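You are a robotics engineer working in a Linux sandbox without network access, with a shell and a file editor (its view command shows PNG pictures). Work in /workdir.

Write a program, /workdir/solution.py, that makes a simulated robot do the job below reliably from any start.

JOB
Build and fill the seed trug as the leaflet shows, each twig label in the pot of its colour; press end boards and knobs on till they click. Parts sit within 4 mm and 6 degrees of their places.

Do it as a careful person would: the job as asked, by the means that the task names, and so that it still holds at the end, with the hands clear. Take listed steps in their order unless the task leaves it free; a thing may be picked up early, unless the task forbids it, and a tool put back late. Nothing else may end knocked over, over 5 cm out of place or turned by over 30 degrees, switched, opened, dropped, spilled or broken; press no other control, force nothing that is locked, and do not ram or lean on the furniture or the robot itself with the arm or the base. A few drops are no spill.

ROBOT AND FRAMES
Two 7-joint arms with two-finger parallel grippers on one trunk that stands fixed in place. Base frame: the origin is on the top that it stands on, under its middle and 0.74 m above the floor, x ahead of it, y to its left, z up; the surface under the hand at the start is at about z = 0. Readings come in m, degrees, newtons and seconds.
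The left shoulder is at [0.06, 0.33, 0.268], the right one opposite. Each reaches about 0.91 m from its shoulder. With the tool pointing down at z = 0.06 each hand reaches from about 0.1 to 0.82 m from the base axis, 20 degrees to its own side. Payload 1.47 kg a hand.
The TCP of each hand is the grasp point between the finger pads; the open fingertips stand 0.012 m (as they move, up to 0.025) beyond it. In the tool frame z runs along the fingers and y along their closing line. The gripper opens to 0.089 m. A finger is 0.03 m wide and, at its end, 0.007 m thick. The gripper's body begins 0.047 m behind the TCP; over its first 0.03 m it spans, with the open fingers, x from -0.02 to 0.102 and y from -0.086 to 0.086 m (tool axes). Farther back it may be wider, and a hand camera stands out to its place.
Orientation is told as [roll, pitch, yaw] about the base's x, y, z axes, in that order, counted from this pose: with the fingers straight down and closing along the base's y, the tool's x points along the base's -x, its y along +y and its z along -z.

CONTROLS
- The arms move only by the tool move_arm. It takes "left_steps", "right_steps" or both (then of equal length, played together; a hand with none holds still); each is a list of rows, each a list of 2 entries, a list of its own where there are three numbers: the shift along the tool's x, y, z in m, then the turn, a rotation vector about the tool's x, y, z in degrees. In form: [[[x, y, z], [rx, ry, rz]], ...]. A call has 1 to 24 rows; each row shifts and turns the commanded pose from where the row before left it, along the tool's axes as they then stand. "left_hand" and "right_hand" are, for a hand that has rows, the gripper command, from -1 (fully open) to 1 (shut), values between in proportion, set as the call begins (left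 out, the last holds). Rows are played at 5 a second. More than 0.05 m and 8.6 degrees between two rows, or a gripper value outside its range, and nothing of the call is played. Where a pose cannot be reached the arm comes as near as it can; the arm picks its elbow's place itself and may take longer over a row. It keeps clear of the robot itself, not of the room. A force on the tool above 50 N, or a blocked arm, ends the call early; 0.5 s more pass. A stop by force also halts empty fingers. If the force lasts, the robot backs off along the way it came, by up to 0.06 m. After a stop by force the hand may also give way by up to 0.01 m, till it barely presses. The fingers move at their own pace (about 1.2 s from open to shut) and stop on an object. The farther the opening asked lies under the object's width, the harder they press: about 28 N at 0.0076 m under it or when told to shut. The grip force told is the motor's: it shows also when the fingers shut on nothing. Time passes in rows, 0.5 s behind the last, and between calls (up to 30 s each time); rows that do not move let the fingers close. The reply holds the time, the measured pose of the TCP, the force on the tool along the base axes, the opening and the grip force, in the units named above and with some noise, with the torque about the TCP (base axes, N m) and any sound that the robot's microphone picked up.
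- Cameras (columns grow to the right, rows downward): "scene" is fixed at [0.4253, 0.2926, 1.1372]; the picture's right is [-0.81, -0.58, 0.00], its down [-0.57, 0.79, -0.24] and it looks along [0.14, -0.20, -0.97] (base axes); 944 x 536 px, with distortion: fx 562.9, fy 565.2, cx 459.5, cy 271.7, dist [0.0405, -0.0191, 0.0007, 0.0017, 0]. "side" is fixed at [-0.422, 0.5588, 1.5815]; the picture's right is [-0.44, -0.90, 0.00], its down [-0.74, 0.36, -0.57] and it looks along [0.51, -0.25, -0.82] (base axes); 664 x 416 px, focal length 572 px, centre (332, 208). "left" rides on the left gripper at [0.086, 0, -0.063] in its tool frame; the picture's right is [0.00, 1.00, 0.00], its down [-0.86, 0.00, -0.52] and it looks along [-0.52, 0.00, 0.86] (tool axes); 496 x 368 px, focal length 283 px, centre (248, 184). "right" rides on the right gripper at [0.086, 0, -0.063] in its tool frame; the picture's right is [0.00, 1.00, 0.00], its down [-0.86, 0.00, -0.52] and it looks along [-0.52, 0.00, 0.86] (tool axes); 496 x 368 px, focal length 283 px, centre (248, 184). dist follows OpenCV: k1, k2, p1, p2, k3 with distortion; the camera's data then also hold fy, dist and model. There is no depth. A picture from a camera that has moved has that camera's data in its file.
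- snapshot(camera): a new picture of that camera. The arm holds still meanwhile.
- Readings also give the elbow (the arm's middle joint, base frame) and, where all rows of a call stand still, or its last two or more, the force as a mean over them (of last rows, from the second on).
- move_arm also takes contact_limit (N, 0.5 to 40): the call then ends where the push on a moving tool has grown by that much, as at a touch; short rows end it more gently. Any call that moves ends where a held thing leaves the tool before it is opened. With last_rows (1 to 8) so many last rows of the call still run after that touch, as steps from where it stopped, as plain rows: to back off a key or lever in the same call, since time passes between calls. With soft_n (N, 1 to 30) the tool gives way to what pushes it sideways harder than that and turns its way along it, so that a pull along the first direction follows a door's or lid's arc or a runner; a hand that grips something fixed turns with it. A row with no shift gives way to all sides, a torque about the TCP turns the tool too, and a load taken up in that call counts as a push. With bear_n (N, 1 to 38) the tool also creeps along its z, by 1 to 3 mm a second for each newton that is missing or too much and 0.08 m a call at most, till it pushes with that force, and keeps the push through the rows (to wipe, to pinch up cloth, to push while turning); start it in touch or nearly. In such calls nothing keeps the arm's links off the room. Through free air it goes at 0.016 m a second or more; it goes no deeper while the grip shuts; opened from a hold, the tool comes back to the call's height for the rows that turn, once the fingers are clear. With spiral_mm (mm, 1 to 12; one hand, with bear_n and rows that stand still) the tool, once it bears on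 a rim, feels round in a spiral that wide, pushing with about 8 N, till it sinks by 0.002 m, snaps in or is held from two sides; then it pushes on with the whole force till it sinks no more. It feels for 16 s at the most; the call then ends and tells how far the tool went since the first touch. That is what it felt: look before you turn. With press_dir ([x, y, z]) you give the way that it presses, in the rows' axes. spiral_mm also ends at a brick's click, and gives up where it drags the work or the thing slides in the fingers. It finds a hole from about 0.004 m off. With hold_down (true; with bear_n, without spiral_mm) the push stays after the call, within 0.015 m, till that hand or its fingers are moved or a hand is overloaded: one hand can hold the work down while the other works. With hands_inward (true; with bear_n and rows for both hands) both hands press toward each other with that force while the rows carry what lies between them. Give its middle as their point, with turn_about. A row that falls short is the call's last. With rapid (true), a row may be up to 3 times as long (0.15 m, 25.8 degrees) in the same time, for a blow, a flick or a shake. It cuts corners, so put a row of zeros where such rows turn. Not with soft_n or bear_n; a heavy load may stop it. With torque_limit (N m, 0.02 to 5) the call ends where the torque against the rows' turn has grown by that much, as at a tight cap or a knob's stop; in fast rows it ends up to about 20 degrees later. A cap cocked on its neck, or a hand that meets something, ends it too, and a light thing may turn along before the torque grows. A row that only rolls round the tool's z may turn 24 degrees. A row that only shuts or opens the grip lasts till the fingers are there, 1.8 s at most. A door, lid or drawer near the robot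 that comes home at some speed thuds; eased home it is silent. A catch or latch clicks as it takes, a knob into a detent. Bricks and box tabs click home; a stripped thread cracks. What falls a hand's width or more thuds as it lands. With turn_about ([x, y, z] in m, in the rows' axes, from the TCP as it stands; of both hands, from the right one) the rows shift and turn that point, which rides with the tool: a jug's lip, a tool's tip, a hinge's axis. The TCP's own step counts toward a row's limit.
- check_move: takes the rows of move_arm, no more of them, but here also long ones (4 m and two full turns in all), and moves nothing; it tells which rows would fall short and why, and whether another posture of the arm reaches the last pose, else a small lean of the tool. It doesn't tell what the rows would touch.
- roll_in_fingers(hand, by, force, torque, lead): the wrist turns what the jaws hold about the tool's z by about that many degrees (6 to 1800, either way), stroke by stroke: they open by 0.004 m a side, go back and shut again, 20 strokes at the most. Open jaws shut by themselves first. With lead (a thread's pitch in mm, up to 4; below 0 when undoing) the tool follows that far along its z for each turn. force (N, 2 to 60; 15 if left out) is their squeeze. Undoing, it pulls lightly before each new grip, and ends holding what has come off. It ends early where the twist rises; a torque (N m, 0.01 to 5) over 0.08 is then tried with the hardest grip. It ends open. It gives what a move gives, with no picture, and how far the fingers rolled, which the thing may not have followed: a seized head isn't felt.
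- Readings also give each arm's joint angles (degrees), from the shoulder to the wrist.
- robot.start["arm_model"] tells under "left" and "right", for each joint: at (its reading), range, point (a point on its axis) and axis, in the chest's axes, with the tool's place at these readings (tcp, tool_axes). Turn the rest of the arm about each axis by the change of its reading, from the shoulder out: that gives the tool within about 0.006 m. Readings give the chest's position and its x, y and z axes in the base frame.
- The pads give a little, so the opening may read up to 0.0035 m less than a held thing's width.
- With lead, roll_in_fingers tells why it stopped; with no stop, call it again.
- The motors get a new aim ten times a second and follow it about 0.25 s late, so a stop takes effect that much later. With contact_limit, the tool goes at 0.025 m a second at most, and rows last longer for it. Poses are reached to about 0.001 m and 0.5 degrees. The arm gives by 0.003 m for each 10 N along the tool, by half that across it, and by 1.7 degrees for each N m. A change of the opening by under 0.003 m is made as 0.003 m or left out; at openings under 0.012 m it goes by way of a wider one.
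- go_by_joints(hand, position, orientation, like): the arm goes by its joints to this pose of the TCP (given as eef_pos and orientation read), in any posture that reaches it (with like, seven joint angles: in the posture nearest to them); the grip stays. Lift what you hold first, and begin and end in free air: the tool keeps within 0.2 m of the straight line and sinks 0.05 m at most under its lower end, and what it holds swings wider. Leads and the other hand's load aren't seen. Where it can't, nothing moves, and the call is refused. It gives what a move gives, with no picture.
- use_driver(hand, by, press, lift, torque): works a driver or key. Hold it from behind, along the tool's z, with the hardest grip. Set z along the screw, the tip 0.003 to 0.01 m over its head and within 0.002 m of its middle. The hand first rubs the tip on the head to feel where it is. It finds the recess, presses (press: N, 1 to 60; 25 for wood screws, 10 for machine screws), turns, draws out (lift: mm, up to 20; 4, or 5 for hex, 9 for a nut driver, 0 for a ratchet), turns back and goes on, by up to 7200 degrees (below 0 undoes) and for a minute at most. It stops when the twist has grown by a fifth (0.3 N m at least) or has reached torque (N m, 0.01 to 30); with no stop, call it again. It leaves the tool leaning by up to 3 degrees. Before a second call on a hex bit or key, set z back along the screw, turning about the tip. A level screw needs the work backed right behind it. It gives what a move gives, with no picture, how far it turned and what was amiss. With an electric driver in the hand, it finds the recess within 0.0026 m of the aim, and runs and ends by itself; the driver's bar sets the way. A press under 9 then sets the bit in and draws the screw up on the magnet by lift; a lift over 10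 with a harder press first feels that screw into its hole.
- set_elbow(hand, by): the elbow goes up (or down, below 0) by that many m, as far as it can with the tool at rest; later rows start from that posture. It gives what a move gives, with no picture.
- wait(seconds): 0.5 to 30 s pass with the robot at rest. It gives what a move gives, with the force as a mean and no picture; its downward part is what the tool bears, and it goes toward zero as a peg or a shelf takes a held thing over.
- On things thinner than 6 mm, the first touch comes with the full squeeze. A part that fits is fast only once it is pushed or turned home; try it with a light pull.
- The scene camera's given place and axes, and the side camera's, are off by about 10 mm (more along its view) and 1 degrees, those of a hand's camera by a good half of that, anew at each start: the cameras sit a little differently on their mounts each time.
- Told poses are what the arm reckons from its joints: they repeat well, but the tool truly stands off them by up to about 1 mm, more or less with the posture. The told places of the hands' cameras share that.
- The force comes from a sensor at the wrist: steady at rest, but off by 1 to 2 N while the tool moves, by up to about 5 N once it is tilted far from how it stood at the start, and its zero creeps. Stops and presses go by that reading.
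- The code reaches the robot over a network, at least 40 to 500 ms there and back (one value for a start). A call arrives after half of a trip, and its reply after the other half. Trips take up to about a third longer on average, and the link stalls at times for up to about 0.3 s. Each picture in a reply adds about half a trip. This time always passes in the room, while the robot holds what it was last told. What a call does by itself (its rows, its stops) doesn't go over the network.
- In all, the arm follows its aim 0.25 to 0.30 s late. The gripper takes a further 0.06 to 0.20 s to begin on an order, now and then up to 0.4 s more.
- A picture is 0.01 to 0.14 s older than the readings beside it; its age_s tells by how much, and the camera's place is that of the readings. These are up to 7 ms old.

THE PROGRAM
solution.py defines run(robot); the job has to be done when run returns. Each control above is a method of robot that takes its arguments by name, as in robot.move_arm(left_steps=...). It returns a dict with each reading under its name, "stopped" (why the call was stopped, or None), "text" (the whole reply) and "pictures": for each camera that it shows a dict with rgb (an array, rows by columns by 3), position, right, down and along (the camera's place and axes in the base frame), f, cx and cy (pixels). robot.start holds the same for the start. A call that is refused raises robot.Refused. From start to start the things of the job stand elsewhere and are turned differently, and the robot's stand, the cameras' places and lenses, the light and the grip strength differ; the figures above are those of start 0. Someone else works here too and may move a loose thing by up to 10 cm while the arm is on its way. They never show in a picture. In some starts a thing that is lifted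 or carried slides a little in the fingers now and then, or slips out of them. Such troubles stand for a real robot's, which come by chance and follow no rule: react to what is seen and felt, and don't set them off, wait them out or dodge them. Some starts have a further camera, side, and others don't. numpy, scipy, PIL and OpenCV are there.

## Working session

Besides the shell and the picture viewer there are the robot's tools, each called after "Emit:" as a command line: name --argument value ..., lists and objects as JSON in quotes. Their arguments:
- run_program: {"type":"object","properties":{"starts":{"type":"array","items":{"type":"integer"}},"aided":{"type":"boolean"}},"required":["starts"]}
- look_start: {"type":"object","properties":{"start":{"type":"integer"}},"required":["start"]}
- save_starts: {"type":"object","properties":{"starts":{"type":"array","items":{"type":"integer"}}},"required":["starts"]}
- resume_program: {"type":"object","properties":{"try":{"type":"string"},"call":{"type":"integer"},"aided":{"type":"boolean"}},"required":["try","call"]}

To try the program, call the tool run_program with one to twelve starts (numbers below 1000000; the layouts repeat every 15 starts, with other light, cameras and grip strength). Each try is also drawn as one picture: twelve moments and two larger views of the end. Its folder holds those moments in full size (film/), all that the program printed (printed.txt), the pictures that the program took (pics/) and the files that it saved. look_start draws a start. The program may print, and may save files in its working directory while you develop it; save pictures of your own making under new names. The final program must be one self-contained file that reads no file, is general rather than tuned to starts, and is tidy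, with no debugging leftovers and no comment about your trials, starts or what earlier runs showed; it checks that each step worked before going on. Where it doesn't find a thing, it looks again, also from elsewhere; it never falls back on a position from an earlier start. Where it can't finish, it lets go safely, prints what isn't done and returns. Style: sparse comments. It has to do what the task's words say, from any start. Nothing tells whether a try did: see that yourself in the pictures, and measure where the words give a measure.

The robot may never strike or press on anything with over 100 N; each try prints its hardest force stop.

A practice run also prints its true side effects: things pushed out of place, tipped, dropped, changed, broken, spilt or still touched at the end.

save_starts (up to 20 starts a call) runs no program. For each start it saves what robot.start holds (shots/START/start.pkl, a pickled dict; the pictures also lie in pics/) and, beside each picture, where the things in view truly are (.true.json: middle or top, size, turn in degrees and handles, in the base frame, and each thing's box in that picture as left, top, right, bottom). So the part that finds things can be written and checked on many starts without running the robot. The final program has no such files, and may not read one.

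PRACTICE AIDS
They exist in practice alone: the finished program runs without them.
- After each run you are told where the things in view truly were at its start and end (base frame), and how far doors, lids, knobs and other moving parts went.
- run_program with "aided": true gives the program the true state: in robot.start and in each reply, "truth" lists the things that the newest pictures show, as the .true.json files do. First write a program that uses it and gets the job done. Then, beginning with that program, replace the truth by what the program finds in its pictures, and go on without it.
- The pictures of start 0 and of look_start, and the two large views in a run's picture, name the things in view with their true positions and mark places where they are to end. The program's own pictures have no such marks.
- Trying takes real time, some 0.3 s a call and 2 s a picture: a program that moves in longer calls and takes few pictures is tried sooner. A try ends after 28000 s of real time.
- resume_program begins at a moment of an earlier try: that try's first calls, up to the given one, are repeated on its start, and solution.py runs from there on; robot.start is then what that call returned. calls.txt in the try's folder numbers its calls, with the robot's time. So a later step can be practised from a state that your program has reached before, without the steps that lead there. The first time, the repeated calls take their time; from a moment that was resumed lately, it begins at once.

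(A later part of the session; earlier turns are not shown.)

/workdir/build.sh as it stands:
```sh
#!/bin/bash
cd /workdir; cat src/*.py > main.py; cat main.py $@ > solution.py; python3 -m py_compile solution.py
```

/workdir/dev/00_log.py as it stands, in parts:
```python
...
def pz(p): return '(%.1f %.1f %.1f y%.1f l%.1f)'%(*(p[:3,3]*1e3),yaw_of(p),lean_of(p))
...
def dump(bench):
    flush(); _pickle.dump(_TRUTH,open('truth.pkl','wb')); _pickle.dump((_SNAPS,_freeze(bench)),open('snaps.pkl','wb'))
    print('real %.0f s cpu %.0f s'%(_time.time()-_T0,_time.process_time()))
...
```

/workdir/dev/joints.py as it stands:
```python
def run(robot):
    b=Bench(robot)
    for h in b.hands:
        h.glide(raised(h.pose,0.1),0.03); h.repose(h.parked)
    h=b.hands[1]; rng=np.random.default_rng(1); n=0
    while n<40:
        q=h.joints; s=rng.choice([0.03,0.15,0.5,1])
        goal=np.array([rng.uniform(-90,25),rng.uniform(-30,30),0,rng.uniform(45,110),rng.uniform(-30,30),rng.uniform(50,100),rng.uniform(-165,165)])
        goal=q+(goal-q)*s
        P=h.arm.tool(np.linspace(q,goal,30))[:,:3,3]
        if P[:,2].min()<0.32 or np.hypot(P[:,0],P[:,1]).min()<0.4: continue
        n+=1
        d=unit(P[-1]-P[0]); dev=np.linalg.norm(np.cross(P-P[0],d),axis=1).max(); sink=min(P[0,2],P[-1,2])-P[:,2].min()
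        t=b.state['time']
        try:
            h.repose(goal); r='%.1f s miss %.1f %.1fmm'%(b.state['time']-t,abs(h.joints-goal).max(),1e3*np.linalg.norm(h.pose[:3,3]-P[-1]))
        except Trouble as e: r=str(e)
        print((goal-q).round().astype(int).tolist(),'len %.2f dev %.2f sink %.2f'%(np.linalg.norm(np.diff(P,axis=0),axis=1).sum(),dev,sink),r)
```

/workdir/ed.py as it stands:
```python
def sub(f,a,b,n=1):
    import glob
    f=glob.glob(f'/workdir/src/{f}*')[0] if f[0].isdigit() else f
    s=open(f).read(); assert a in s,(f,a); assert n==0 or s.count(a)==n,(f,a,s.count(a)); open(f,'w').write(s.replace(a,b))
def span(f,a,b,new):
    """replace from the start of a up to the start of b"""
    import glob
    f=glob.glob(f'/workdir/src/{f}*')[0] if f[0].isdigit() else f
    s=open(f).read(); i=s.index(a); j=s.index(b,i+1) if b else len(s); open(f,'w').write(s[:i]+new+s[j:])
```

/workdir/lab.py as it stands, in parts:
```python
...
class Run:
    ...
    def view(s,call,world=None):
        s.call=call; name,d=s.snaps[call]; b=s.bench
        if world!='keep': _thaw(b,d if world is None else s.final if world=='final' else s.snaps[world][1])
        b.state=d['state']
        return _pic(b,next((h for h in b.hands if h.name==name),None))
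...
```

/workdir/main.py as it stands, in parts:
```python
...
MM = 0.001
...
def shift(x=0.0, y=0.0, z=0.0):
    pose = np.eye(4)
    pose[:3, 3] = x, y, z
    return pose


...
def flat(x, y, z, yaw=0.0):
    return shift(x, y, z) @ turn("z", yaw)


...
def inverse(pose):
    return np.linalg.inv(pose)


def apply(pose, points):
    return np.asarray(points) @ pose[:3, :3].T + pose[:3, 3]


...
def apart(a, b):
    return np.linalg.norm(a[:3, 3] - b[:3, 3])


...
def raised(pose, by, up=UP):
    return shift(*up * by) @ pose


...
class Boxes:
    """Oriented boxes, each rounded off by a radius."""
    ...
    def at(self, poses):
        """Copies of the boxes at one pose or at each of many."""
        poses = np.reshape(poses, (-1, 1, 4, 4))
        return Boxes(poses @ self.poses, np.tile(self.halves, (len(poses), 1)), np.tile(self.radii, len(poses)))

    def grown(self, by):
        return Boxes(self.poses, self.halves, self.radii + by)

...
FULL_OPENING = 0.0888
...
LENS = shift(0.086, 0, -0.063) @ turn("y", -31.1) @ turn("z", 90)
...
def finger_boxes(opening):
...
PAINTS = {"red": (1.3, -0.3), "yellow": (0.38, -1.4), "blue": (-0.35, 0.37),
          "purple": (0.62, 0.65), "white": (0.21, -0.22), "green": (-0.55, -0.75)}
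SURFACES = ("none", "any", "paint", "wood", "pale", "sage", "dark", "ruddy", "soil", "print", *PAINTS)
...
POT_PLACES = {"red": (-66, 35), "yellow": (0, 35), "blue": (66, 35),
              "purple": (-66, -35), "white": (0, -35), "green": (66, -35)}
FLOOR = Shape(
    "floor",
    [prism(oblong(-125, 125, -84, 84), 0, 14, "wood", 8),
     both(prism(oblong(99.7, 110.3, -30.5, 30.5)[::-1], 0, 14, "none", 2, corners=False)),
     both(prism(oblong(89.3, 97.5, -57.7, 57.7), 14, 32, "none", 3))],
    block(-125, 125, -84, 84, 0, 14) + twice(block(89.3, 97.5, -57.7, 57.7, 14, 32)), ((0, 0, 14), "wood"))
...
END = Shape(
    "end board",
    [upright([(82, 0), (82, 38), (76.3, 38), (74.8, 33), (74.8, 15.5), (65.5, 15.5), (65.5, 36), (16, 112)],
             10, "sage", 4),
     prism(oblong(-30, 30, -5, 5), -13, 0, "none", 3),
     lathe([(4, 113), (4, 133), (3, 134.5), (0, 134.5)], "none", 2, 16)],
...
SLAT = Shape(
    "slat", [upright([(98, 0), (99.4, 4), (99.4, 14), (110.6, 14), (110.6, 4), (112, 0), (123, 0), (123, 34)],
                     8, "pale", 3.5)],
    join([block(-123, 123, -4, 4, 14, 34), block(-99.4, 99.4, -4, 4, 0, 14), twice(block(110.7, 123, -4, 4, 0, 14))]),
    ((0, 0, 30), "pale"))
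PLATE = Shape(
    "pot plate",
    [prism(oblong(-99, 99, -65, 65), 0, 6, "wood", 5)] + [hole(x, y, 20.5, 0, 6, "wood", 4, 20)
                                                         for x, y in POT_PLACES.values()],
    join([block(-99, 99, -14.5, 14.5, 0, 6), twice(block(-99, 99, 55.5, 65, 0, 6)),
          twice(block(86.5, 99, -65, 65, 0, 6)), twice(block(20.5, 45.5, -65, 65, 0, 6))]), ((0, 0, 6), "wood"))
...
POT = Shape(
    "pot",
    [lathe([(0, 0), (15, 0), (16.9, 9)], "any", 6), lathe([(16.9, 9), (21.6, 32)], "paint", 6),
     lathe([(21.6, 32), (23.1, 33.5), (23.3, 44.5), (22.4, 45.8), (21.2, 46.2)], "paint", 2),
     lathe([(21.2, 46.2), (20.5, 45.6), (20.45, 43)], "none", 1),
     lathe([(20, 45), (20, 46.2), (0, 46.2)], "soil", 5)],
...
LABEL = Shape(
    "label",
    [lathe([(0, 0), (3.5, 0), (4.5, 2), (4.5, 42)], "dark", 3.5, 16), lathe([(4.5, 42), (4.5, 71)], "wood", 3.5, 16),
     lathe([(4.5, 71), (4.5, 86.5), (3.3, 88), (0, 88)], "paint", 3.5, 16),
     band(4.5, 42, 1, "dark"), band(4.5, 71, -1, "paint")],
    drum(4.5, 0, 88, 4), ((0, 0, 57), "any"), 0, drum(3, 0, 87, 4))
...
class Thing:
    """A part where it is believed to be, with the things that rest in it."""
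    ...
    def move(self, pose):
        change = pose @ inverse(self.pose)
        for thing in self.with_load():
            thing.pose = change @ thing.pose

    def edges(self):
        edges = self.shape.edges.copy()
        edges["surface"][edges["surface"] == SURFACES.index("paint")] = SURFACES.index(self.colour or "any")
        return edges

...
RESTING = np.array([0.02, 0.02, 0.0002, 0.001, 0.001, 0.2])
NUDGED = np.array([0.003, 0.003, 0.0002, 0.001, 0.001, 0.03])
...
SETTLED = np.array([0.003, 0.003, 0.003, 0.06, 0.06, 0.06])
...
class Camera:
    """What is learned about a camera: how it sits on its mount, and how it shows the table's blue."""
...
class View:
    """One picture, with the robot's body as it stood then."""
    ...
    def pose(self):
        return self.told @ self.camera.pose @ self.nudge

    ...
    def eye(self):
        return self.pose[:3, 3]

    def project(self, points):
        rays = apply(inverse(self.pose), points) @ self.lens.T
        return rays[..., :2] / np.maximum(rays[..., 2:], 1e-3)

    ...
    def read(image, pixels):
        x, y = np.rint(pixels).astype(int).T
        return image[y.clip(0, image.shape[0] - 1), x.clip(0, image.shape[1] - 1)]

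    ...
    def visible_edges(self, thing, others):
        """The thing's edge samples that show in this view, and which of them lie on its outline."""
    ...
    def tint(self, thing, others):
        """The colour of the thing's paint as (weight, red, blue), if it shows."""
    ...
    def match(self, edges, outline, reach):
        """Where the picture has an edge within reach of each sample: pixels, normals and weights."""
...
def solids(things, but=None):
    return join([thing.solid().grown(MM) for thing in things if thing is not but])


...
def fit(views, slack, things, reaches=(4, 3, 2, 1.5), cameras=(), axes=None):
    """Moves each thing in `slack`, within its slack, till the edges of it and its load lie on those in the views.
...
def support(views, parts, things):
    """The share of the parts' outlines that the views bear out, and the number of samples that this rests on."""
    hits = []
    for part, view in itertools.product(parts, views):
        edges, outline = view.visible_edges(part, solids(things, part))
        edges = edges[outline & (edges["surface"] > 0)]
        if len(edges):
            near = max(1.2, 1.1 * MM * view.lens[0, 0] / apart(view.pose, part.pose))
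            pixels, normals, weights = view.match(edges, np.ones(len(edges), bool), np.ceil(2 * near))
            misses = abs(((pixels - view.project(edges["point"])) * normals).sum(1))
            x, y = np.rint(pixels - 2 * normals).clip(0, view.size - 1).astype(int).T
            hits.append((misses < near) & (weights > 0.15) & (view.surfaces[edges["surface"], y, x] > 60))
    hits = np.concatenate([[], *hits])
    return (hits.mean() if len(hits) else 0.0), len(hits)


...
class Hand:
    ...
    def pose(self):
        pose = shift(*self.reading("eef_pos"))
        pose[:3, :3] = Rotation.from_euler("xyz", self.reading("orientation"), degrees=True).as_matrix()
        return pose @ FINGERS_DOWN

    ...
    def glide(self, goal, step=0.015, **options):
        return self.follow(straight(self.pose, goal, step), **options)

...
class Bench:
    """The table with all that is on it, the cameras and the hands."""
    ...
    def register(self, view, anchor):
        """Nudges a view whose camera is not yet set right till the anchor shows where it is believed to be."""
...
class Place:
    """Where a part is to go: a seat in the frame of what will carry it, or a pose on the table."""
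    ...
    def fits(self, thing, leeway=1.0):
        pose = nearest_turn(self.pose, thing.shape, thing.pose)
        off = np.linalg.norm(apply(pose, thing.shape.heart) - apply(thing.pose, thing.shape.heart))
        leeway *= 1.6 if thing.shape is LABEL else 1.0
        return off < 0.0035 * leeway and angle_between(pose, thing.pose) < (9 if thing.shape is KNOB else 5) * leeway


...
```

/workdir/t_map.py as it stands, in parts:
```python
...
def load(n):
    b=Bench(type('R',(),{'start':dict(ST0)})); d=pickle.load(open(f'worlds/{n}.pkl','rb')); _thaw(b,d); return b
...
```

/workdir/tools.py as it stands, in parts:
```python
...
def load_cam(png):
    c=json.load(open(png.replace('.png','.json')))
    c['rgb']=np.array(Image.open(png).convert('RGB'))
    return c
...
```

```bash
cd /workdir && grep -n "^PAINTS" -A3 src/*.py; grep -n '"paint"' src/*.py | grep -v lathe; cat > t_b4.py <<'E'
from lab import *
D='runs/055_start60004/pics/'
cams={'left':Camera(),'right':Camera()}
def V(n):
    p=glob.glob(D+f'{n:03d}_*.png')[0]; h=p.split('_')[-1][:-4]; c=load_cam(p)
    v=View(c,cams[h],Boxes()); v.body=finger_boxes(FULL_OPENING).at(v.told@inverse(LENS)).grown(.003); v.n=n; return v
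first={}
for p in sorted(glob.glob(D+'0[1-4]*.png')):
    h=p.split('_')[-1][:-4]
    if h in cams and h not in first: first[h]=V(int(os.path.basename(p)[:3]))
print({h:(v.n,np.exp(v.camera.table).round()) for h,v in first.items()})
floor=Thing(FLOOR,flat(.475,.033,0,-179)); T=[floor]
for x in (-.105,.105): T.append(Thing(END,flat(x,0,.014,90),floor))
for y in (.0702,-.0702): T.append(Thing(SLAT,shift(0,y,.0155),floor))
T.append(Thing(PLATE,shift(z=.032),floor))
for c in ('red','yellow','blue'):
    x,y=POT_PLACES[c]; t=Thing(POT,shift(x*MM,y*MM,.014),floor); t.colour=c; T.append(t)
pot=T[-1]; views=[V(n) for n in (301,302,309,316,324,327,331,334,339,342,344,378)]
fit(views,{floor:NUDGED},T,(8,8,6,4,3,2,1.5),list(cams.values()))
fit(views,{t:SETTLED for t in T[-3:]},T,(4,3,2,1.5))
print(pz(pot.pose))
ims=[]
for v in views:
    s=[np.round(support([v],[t],T),2).tolist() for t in (T[-2],pot)]
    pot.colour=''; s.append(np.round(support([v],[pot],T),2).tolist()); pot.colour='blue'
    print(v.n,s,[np.round(x,2).tolist() for x in v.tint(pot,solids(T,pot))])
    e,o=v.visible_edges(pot,solids(T,pot))
    if len(e) and v.n in(302,316,324,327,331,342):
        x,y=v.project(apply(pot.pose,[0,0,.04])).astype(int); sl=np.s_[max(y-45,0):y+45,max(x-45,0):x+45]
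        k=np.bincount(e['surface']).argsort()[-2:].max()
        ims.append(cv2.resize(np.vstack([v.rgb[sl].astype(np.uint8),np.dstack([v.surfaces[k][sl]]*3)]),(240,480)))
Image.fromarray(np.hstack(ims)).save('v/a.png')
E
python3 t_b4.py 2>&1 | tail -20
```

```text
src/30_shapes.py:3:PAINTS = {"red": (1.3, -0.3), "yellow": (0.38, -1.4), "blue": (-0.35, 0.37),
src/30_shapes.py-4-          "purple": (0.62, 0.65), "white": (0.21, -0.22), "green": (-0.55, -0.75)}
src/30_shapes.py-5-SURFACES = ("none", "any", "paint", "wood", "pale", "sage", "dark", "ruddy", "soil", "print", *PAINTS)
src/30_shapes.py-6-EDGE = np.dtype([("point", float, 3), ("along", float, 3), ("out", float, 3), ("faces", float, (2, 3)),
src/30_shapes.py:5:SURFACES = ("none", "any", "paint", "wood", "pale", "sage", "dark", "ruddy", "soil", "print", *PAINTS)
src/30_shapes.py:168:     band(4.5, 42, 1, "dark"), band(4.5, 71, -1, "paint")],
src/30_shapes.py:241:        edges["surface"][edges["surface"] == SURFACES.index("paint")] = SURFACES.index(self.colour or "any")
{'right': (12, array([82., 92., 96.], dtype=float32)), 'left': (16, array([84., 93., 96.], dtype=float32))}
(66.0 32.3 13.0 y1.2 l0.2)
301 [[0.0, 0.0], [0.0, 0.0], [0.0, 0.0]] []
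302 [[0.0, 0.0], [0.0, 0.0], [0.0, 0.0]] []
309 [[0.0, 0.0], [0.0, 0.0], [0.0, 0.0]] []
316 [[0.0, 0.0], [0.0, 0.0], [0.0, 0.0]] []
324 [[0.0, 0.0], [0.0, 0.0], [0.0, 0.0]] []
327 [[0.0, 5.0], [0.0, 4.0], [0.5, 4.0]] []
331 [[0.0, 0.0], [0.0, 0.0], [0.0, 0.0]] []
334 [[0.0, 0.0], [0.0, 0.0], [0.0, 0.0]] []
339 [[0.0, 0.0], [0.0, 0.0], [0.0, 0.0]] []
342 [[0.0, 6.0], [0.0, 9.0], [0.11, 9.0]] []
344 [[0.0, 0.0], [0.0, 0.0], [0.0, 0.0]] []
378 [[0.0, 0.0], [0.0, 0.0], [0.0, 0.0]] []
```

View /workdir/v/a.png

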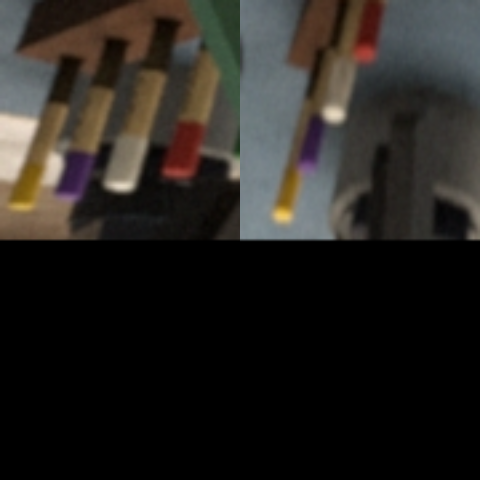

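```bash
cd /workdir && python3 - <<'E'
s=open('t_b4.py').read()
s=s.replace("floor=Thing(FLOOR","_T=Thing\ndef Thing(sh,p,c=None): return _T(sh,c.pose@p if c else p,c)\nfloor=Thing(FLOOR")
open('t_b4.py','w').write(s)
E
python3 t_b4.py 2>&1 | tail -20
```

```text
{'right': (12, array([82., 92., 96.], dtype=float32)), 'left': (16, array([84., 93., 96.], dtype=float32))}
(408.8 -2.8 13.9 y-177.5 l1.3)
301 [[0.25, 28.0], [0.23, 30.0], [0.53, 30.0]] [[3696.52, 0.06, 0.17]]
302 [[0.14, 7.0], [0.36, 39.0], [0.64, 39.0]] [[11586.01, -0.19, 0.28]]
309 [[0.48, 42.0], [0.0, 20.0], [0.25, 20.0]] [[7596.68, 0.43, -0.53]]
316 [[0.34, 44.0], [0.11, 19.0], [0.26, 19.0]] [[9488.92, 0.42, -0.45]]
324 [[0.28, 32.0], [0.21, 34.0], [0.68, 34.0]] [[7339.46, 0.18, 0.18]]
327 [[0.28, 36.0], [0.14, 29.0], [0.59, 29.0]] [[14814.64, 0.14, 0.02]]
331 [[0.35, 34.0], [0.03, 35.0], [0.54, 35.0]] [[6038.72, -0.19, 0.32]]
334 [[0.29, 28.0], [0.04, 23.0], [0.3, 23.0]] [[6822.73, 0.23, 0.01]]
339 [[0.22, 9.0], [0.33, 12.0], [0.83, 12.0]] [[2571.76, 0.43, -1.29]]
342 [[0.42, 24.0], [0.13, 30.0], [0.5, 30.0]] [[6061.97, 0.1, 0.17]]
344 [[0.79, 24.0], [0.12, 24.0], [0.33, 24.0]] [[1745.61, 0.07, 0.22]]
378 [[0.41, 29.0], [0.17, 29.0], [0.28, 29.0]] [[3579.01, 0.41, -0.5]]
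```

View /workdir/v/a.png

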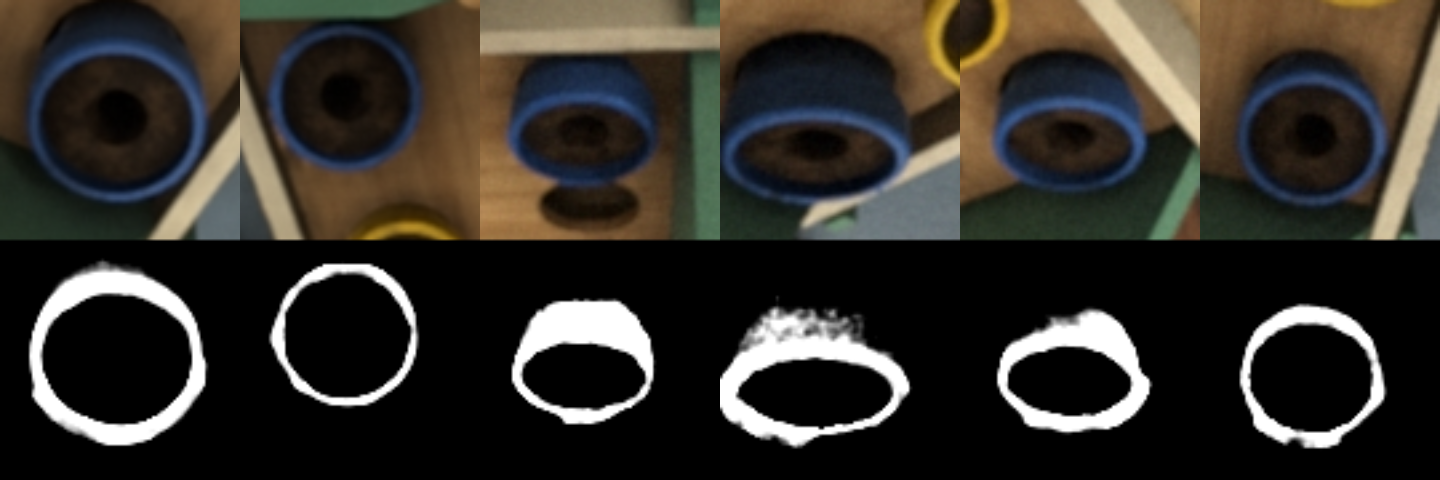

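```bash
cd /workdir && python3 - <<'E'
s=open('t_b4.py').read()
s=s.replace("pot=T[-1]; views","""cal=[V(int(os.path.basename(p)[:3])) for p in sorted(glob.glob(D+'0[1-3]*.png')) if 'scene' not in p][1:8]
f0=_T(FLOOR,flat(.475,.032,0,-179))
cal=[v for v in cal if Bench.register(None,v,f0)]
fit(cal,{f0:RESTING*2},[f0],(2,6,4,3,2,1.5),list(cams.values())); print([v.n for v in cal],pz(f0.pose),[dz(np.eye(4),c.pose) for c in cams.values()],[round(support([v],[f0],[f0])[0],2) for v in cal])
floor.move(f0.pose)
pot=T[-1]; views""")
s=s.replace("fit(views,{floor:NUDGED},T,(8,8,6,4,3,2,1.5),list(cams.values()))","fit(views,{floor:NUDGED},T,(6,4,3,2,1.5))")
s=s.replace("    print(v.n,s,[np.round(x,2).tolist() for x in v.tint(pot,solids(T,pot))])","""    e,o=v.visible_edges(pot,solids(T,pot)); e=e[o&(e['surface']>0)]
    near=max(1.2,1.1*MM*v.lens[0,0]/apart(v.pose,pot.pose)); px,nm,w=v.match(e,np.ones(len(e),bool),np.ceil(2*near))
    ms=((px-v.project(e['point']))*nm).sum(1); x,y=np.rint(px-2*nm).clip(0,v.size-1).astype(int).T
    print(v.n,s,round(support([v],[floor],T)[0],2),{SURFACES[k]:[int((e['surface']==k).sum())]+[round(float(a[e['surface']==k].mean()),2) for a in (abs(ms)<near,w>.15,v.surfaces[e['surface'],y,x]>60,ms)] for k in set(e['surface'])})""")
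open('t_b4.py','w').write(s)
E
python3 t_b4.py 2>&1 | tail -20
```

```text
{'right': (12, array([82., 92., 96.], dtype=float32)), 'left': (16, array([84., 93., 96.], dtype=float32))}
[16, 19, 21, 24, 31, 34, 37] (475.1 32.1 0.2 y-178.9 l0.0) ['[8.7 -2.1 2.7 | 0.6 -0.1 0.5]', '[3.6 8.7 -10.2 | -0.5 0.1 0.0]'] [np.float64(0.99), np.float64(0.94), np.float64(1.0), np.float64(1.0), np.float64(0.96), np.float64(1.0), np.float64(0.94)]
(407.5 -6.5 13.6 y-179.8 l2.3)
301 [[0.69, 29.0], [0.34, 29.0], [0.69, 29.0]] 0.0 {'blue': [29, 0.69, 1.0, 0.41, -0.58]}
302 [[1.0, 5.0], [0.29, 41.0], [0.66, 41.0]] 0.0 {'any': [3, 1.0, 1.0, 1.0, -0.28], 'blue': [38, 0.55, 1.0, 0.55, 0.55]}
309 [[0.71, 45.0], [0.64, 22.0], [0.64, 22.0]] 0.67 {'blue': [22, 0.64, 1.0, 1.0, -0.53]}
316 [[0.63, 49.0], [0.62, 21.0], [0.76, 21.0]] 1.0 {'blue': [21, 0.71, 1.0, 0.81, -0.6]}
324 [[0.59, 32.0], [0.75, 32.0], [0.91, 32.0]] 0.87 {'blue': [32, 0.94, 1.0, 0.81, -0.3]}
327 [[0.62, 37.0], [0.4, 30.0], [0.9, 30.0]] 1.0 {'blue': [30, 0.77, 1.0, 0.57, 0.04]}
331 [[0.86, 35.0], [0.32, 34.0], [0.74, 34.0]] 0.88 {'blue': [34, 0.56, 1.0, 0.65, 0.33]}
334 [[0.68, 28.0], [0.39, 31.0], [0.65, 31.0]] 0.68 {'blue': [31, 0.68, 1.0, 0.48, -0.42]}
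339 [[0.67, 12.0], [0.67, 12.0], [0.83, 12.0]] 0.91 {'blue': [12, 0.83, 1.0, 0.83, -0.36]}
342 [[0.79, 24.0], [0.38, 40.0], [0.62, 40.0]] 0.0 {'blue': [40, 0.57, 1.0, 0.68, 0.29]}
344 [[0.83, 24.0], [0.08, 24.0], [0.71, 24.0]] 1.0 {'blue': [24, 1.0, 1.0, 0.08, 0.01]}
378 [[0.66, 29.0], [0.54, 28.0], [0.82, 28.0]] 0.96 {'blue': [28, 0.86, 1.0, 0.68, 0.08]}
```

```bash
cd /workdir
python3 - <<'E'
from ed import sub
sub('40','''            x, y = np.rint(pixels - 2 * normals).clip(0, view.size - 1).astype(int).T
            hits.append((misses < near) & (weights > 0.15) & (view.surfaces[edges["surface"], y, x] > 60))
''','''            depths = np.where(edges["surface"] >= len(SURFACES) - len(PAINTS), [[2], [3.5]], 2)
            x, y = np.rint(pixels - depths[..., None] * normals).clip(0, view.size - 1).astype(int).transpose(2, 0, 1)
            hits.append((misses < near) & (weights > 0.15) & (view.surfaces[edges["surface"], y, x].max(0) > 60))
''')
sub('80','leeway *= 1.6 if thing.shape is LABEL else 1.0','leeway *= {LABEL: 1.6, POT: 1.4}.get(thing.shape, 1.0)')
E
./build.sh; python3 t_b4.py 2>&1 | tail -13 | cut -c1-50
cat > dev/peek.py <<'E'
import pickle as _p, json as _j
def run(robot):
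    b=Bench(robot); h=b.hands[0]; S=[robot.start]
    print(robot.start['text'][:700])
    h.glide(raised(h.pose,ZUP-h.pose[2,3]),0.01); S.append(b.state); print(h.joints,h.pose[:3,3])
    _p.dump([{k:v for k,v in s.items() if k!='pictures'} for s in S],open('peek.pkl','wb'))
E
python3 - <<'E'
exec(open('/workdir/main.py').read())
from tools import load_cam
for n in (708,711):
    c=load_cam(f'runs/055_start60002/pics/{n}_left.png'); v=View(c,Camera(),Boxes()); T=v.told@inverse(LENS); print(n,T[:3,3].round(4),T[:3,2].round(2))
    if n==708: open('dev/peek.py','a').write(f'ZUP={T[2,3]:.4f}\n')
E
sed -i 's/b=Bench(robot)/robot.start.setdefault("arm_model",_AM); b=Bench(robot)/' dev/peek.py; python3 -c "
import pickle;s=pickle.load(open('shots/0/start.pkl','rb'))['arm_model']
import numpy as np,json
open('dev/peek.py','a').write('_AM='+json.dumps(s,default=lambda a:np.asarray(a).tolist())+'\n')"; ./build.sh dev/peek.py
```

```text
(407.5 -6.5 13.6 y-179.8 l2.3)
301 [[0.72, 29.0], [0.41, 29.0], [0.69, 29.0]] 0.0
302 [[1.0, 5.0], [0.32, 41.0], [0.66, 41.0]] 0.0 {
309 [[0.71, 45.0], [0.64, 22.0], [0.64, 22.0]] 0.6
316 [[0.63, 49.0], [0.71, 21.0], [0.76, 21.0]] 1.0
324 [[0.59, 32.0], [0.84, 32.0], [0.91, 32.0]] 0.8
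327 [[0.62, 37.0], [0.4, 30.0], [0.9, 30.0]] 1.0 {
331 [[0.86, 35.0], [0.38, 34.0], [0.74, 34.0]] 0.8
334 [[0.68, 28.0], [0.52, 31.0], [0.65, 31.0]] 0.6
339 [[0.67, 12.0], [0.75, 12.0], [0.83, 12.0]] 0.9
342 [[0.79, 24.0], [0.55, 40.0], [0.62, 40.0]] 0.0
344 [[0.83, 24.0], [0.29, 24.0], [0.71, 24.0]] 1.0
378 [[0.66, 29.0], [0.68, 28.0], [0.82, 28.0]] 0.9
708 [ 0.2135 -0.301   0.0786] [ 0.38 -0.78 -0.5 ]
711 [ 0.2132 -0.3049  0.0553] [ 0.38 -0.78 -0.5 ]
```

Emit:
resume_program --try "055_start60002" --call 653 --aided true

```text
start 60002: the program crashed; ended at 1411 s after 0 calls; force stops 0; side effects: none; picture: runs/056_start60002/film.png
truly, at the start (base frame, m): trug floor middle [0.487, 0.025, 0.016], turned -178.0 degrees; side slat middle [0.198, -0.038, 0.029], turned 176.0 degrees; side slat middle [0.195, -0.09, 0.029], turned 176.0 degrees; pot plate middle [0.746, -0.041, 0.012], turned -180.0 degrees; red thumb pot middle [0.664, 0.1, 0.023], turned -39.0 degrees; red twig label middle [0.238, 0.041, 0.049], turned 169.0 degrees; yellow thumb pot middle [0.442, 0.183, 0.023], turned -71.0 degrees; yellow twig label middle [0.12, 0.064, 0.049], turned 169.0 degrees; blue thumb pot middle [0.208, 0.241, 0.023], turned 140.0 degrees; blue twig label middle [0.316, 0.025, 0.049], turned 169.0 degrees; purple thumb pot middle [0.305, -0.145, 0.023], turned 11.0 degrees; purple twig label middle [0.159, 0.056, 0.049], turned 169.0 degrees; white thumb pot middle [0.606, 0.207, 0.023], turned -84.0 degrees; white twig label middle [0.198, 0.048, 0.049], turned 169.0 degrees; green thumb pot middle [0.912, 0.132, 0.023], turned -4.0 degrees; green twig label middle [0.277, 0.033, 0.049], turned 169.0 degrees
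truly, at the end (base frame, m): trug floor middle [0.487, 0.025, 0.016], turned -178.0 degrees; side slat middle [0.486, 0.095, 0.033], turned -178.0 degrees; side slat middle [0.489, -0.045, 0.033], turned -178.0 degrees; pot plate middle [0.487, 0.025, 0.035], turned -178.0 degrees; red thumb pot middle [0.554, -0.009, 0.037], turned -51.0 degrees; red twig label middle [0.554, -0.008, 0.07], turned 151.0 degrees; yellow thumb pot middle [0.488, -0.011, 0.037], turned -114.0 degrees; yellow twig label middle [0.488, -0.012, 0.07], turned 113.0 degrees; blue thumb pot middle [0.422, -0.012, 0.037], turned -168.0 degrees; blue twig label middle [0.421, -0.011, 0.07], turned 145.0 degrees; purple thumb pot middle [0.552, 0.062, 0.037], turned 38.0 degrees; purple twig label middle [0.552, 0.061, 0.07], turned 105.0 degrees; white thumb pot middle [0.486, 0.06, 0.037], turned -130.0 degrees; white twig label middle [0.486, 0.06, 0.07], turned 98.0 degrees; green thumb pot middle [0.419, 0.058, 0.037], turned -44.0 degrees; green twig label middle [0.419, 0.057, 0.07], turned 129.0 degrees
un_code
          ~~~~~~~~~~~~~~^^^^^^^^^^^^^^^
  File "<frozen runpy>", line 294, in run_path
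  File "<frozen runpy>", line 98, in _run_module_code
  File "<frozen runpy>", line 88, in _run_code
  File "solution.py", line 2641, in <module>
    _AM={"left": {"at": [75.35, -16.55, -45.01, 121.84, -12.31, 70.44, -144.21], "range": [[-175.0, 175.0], [-116.0, 118.0], [-175.0, 175.0], [-3.0, 181.0], [-175.0, 175.0], [-95.0, 178.0], [-175.0, 175.0]], "point": [[0.06, 0.33, 0.0], [0.06, 0.33, 0.0], [0.0389, 0.4107, 0.2809], [0.0838, 0.3857, 0.2915], [0.376, 0.1958, 0.2482], [0.376, 0.1958, 0.2482], [0.4377, 0.1514, 0.1512]], "axis": [[0.0, 0.0, -1.0], [0.9675, 0.2529, 0.0], [0.072, -0.2755, -0.9586], [0.5125, 0.8347, -0.2014], [-0.7649, 0.5504, 0.3347], [0.5839, 0.8118, -0.0006], [0.0002, 0.0006, 1.0]], "slides": [false, false, false, false, false, false, false], "tcp": [0.4377, 0.1513, 0.0014], "tool_axes": [[-1.0, -0.0012, 0.0003], [-0.0012, 1.0, -0.0006], [-0.0002, -0.0006, -1.0]]}, "right": {"at": [79.59, -32.39, -50.59, 130.96, -25.69, 72.74, -138.05], "range": [[-175.0, 175.0], [-116.0, 118.0], [-175.0, 175.0], [-3.0, 181.0], [-175.0, 175.0], [-95.0, 178.0], [-175.0, 175.0]], "point": [[0.06, -0.33, 0.0], [0.06, -0.33, 0.0], [0.0316, -0.4844, 0.2475], [0.0766, -0.464, 0.2653], [0.3578, -0.2566, 0.2304], [0.3578, -0.2566, 0.2304], [0.4143, -0.2058, 0.1333]], "axis": [[0.0, 0.0, 1.0], [-0.9835, 0.1807, 0.0], [-0.0968, -0.5268, 0.8444], [-0.5066, 0.7564, 0.4138], [0.7104, 0.6382, -0.2968], [-0.6683, 0.7439, -0.0001], [0.0, -0.0002, -1.0]], "slides": [false, false, false, false, false, false, false], "tcp": [0.4143, -0.2058, -0.0165], "tool_axes": [[-1.0, 0.0002, 0.0], [0.0002, 1.0, -0.0002], [0.0, -0.0002, -1.0]]}}
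                                                                                                                                                                                                                                                                                                                                                                                                                                                                                                                                                                                                  ^^^^^
NameError: name 'false' is not defined. Did you mean: 'False'?
```

```bash
cd /workdir && sed -i 's/false/False/g; s/true/True/g' dev/peek.py && head -n -1 dev/peek.py | cut -c1-200 && tail -n 1 dev/peek.py | wc -c && ./build.sh dev/peek.py && cat build.sh
```

```text
import pickle as _p, json as _j
def run(robot):
    robot.start.setdefault("arm_model",_AM); b=Bench(robot); h=b.hands[0]; S=[robot.start]
    print(robot.start['text'][:700])
    h.glide(raised(h.pose,ZUP-h.pose[2,3]),0.01); S.append(b.state); print(h.joints,h.pose[:3,3])
    _p.dump([{k:v for k,v in s.items() if k!='pictures'} for s in S],open('peek.pkl','wb'))
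ZUP=0.0786
1496
#!/bin/bash
cd /workdir; cat src/*.py > main.py; cat main.py $@ > solution.py; python3 -m py_compile solution.py
```

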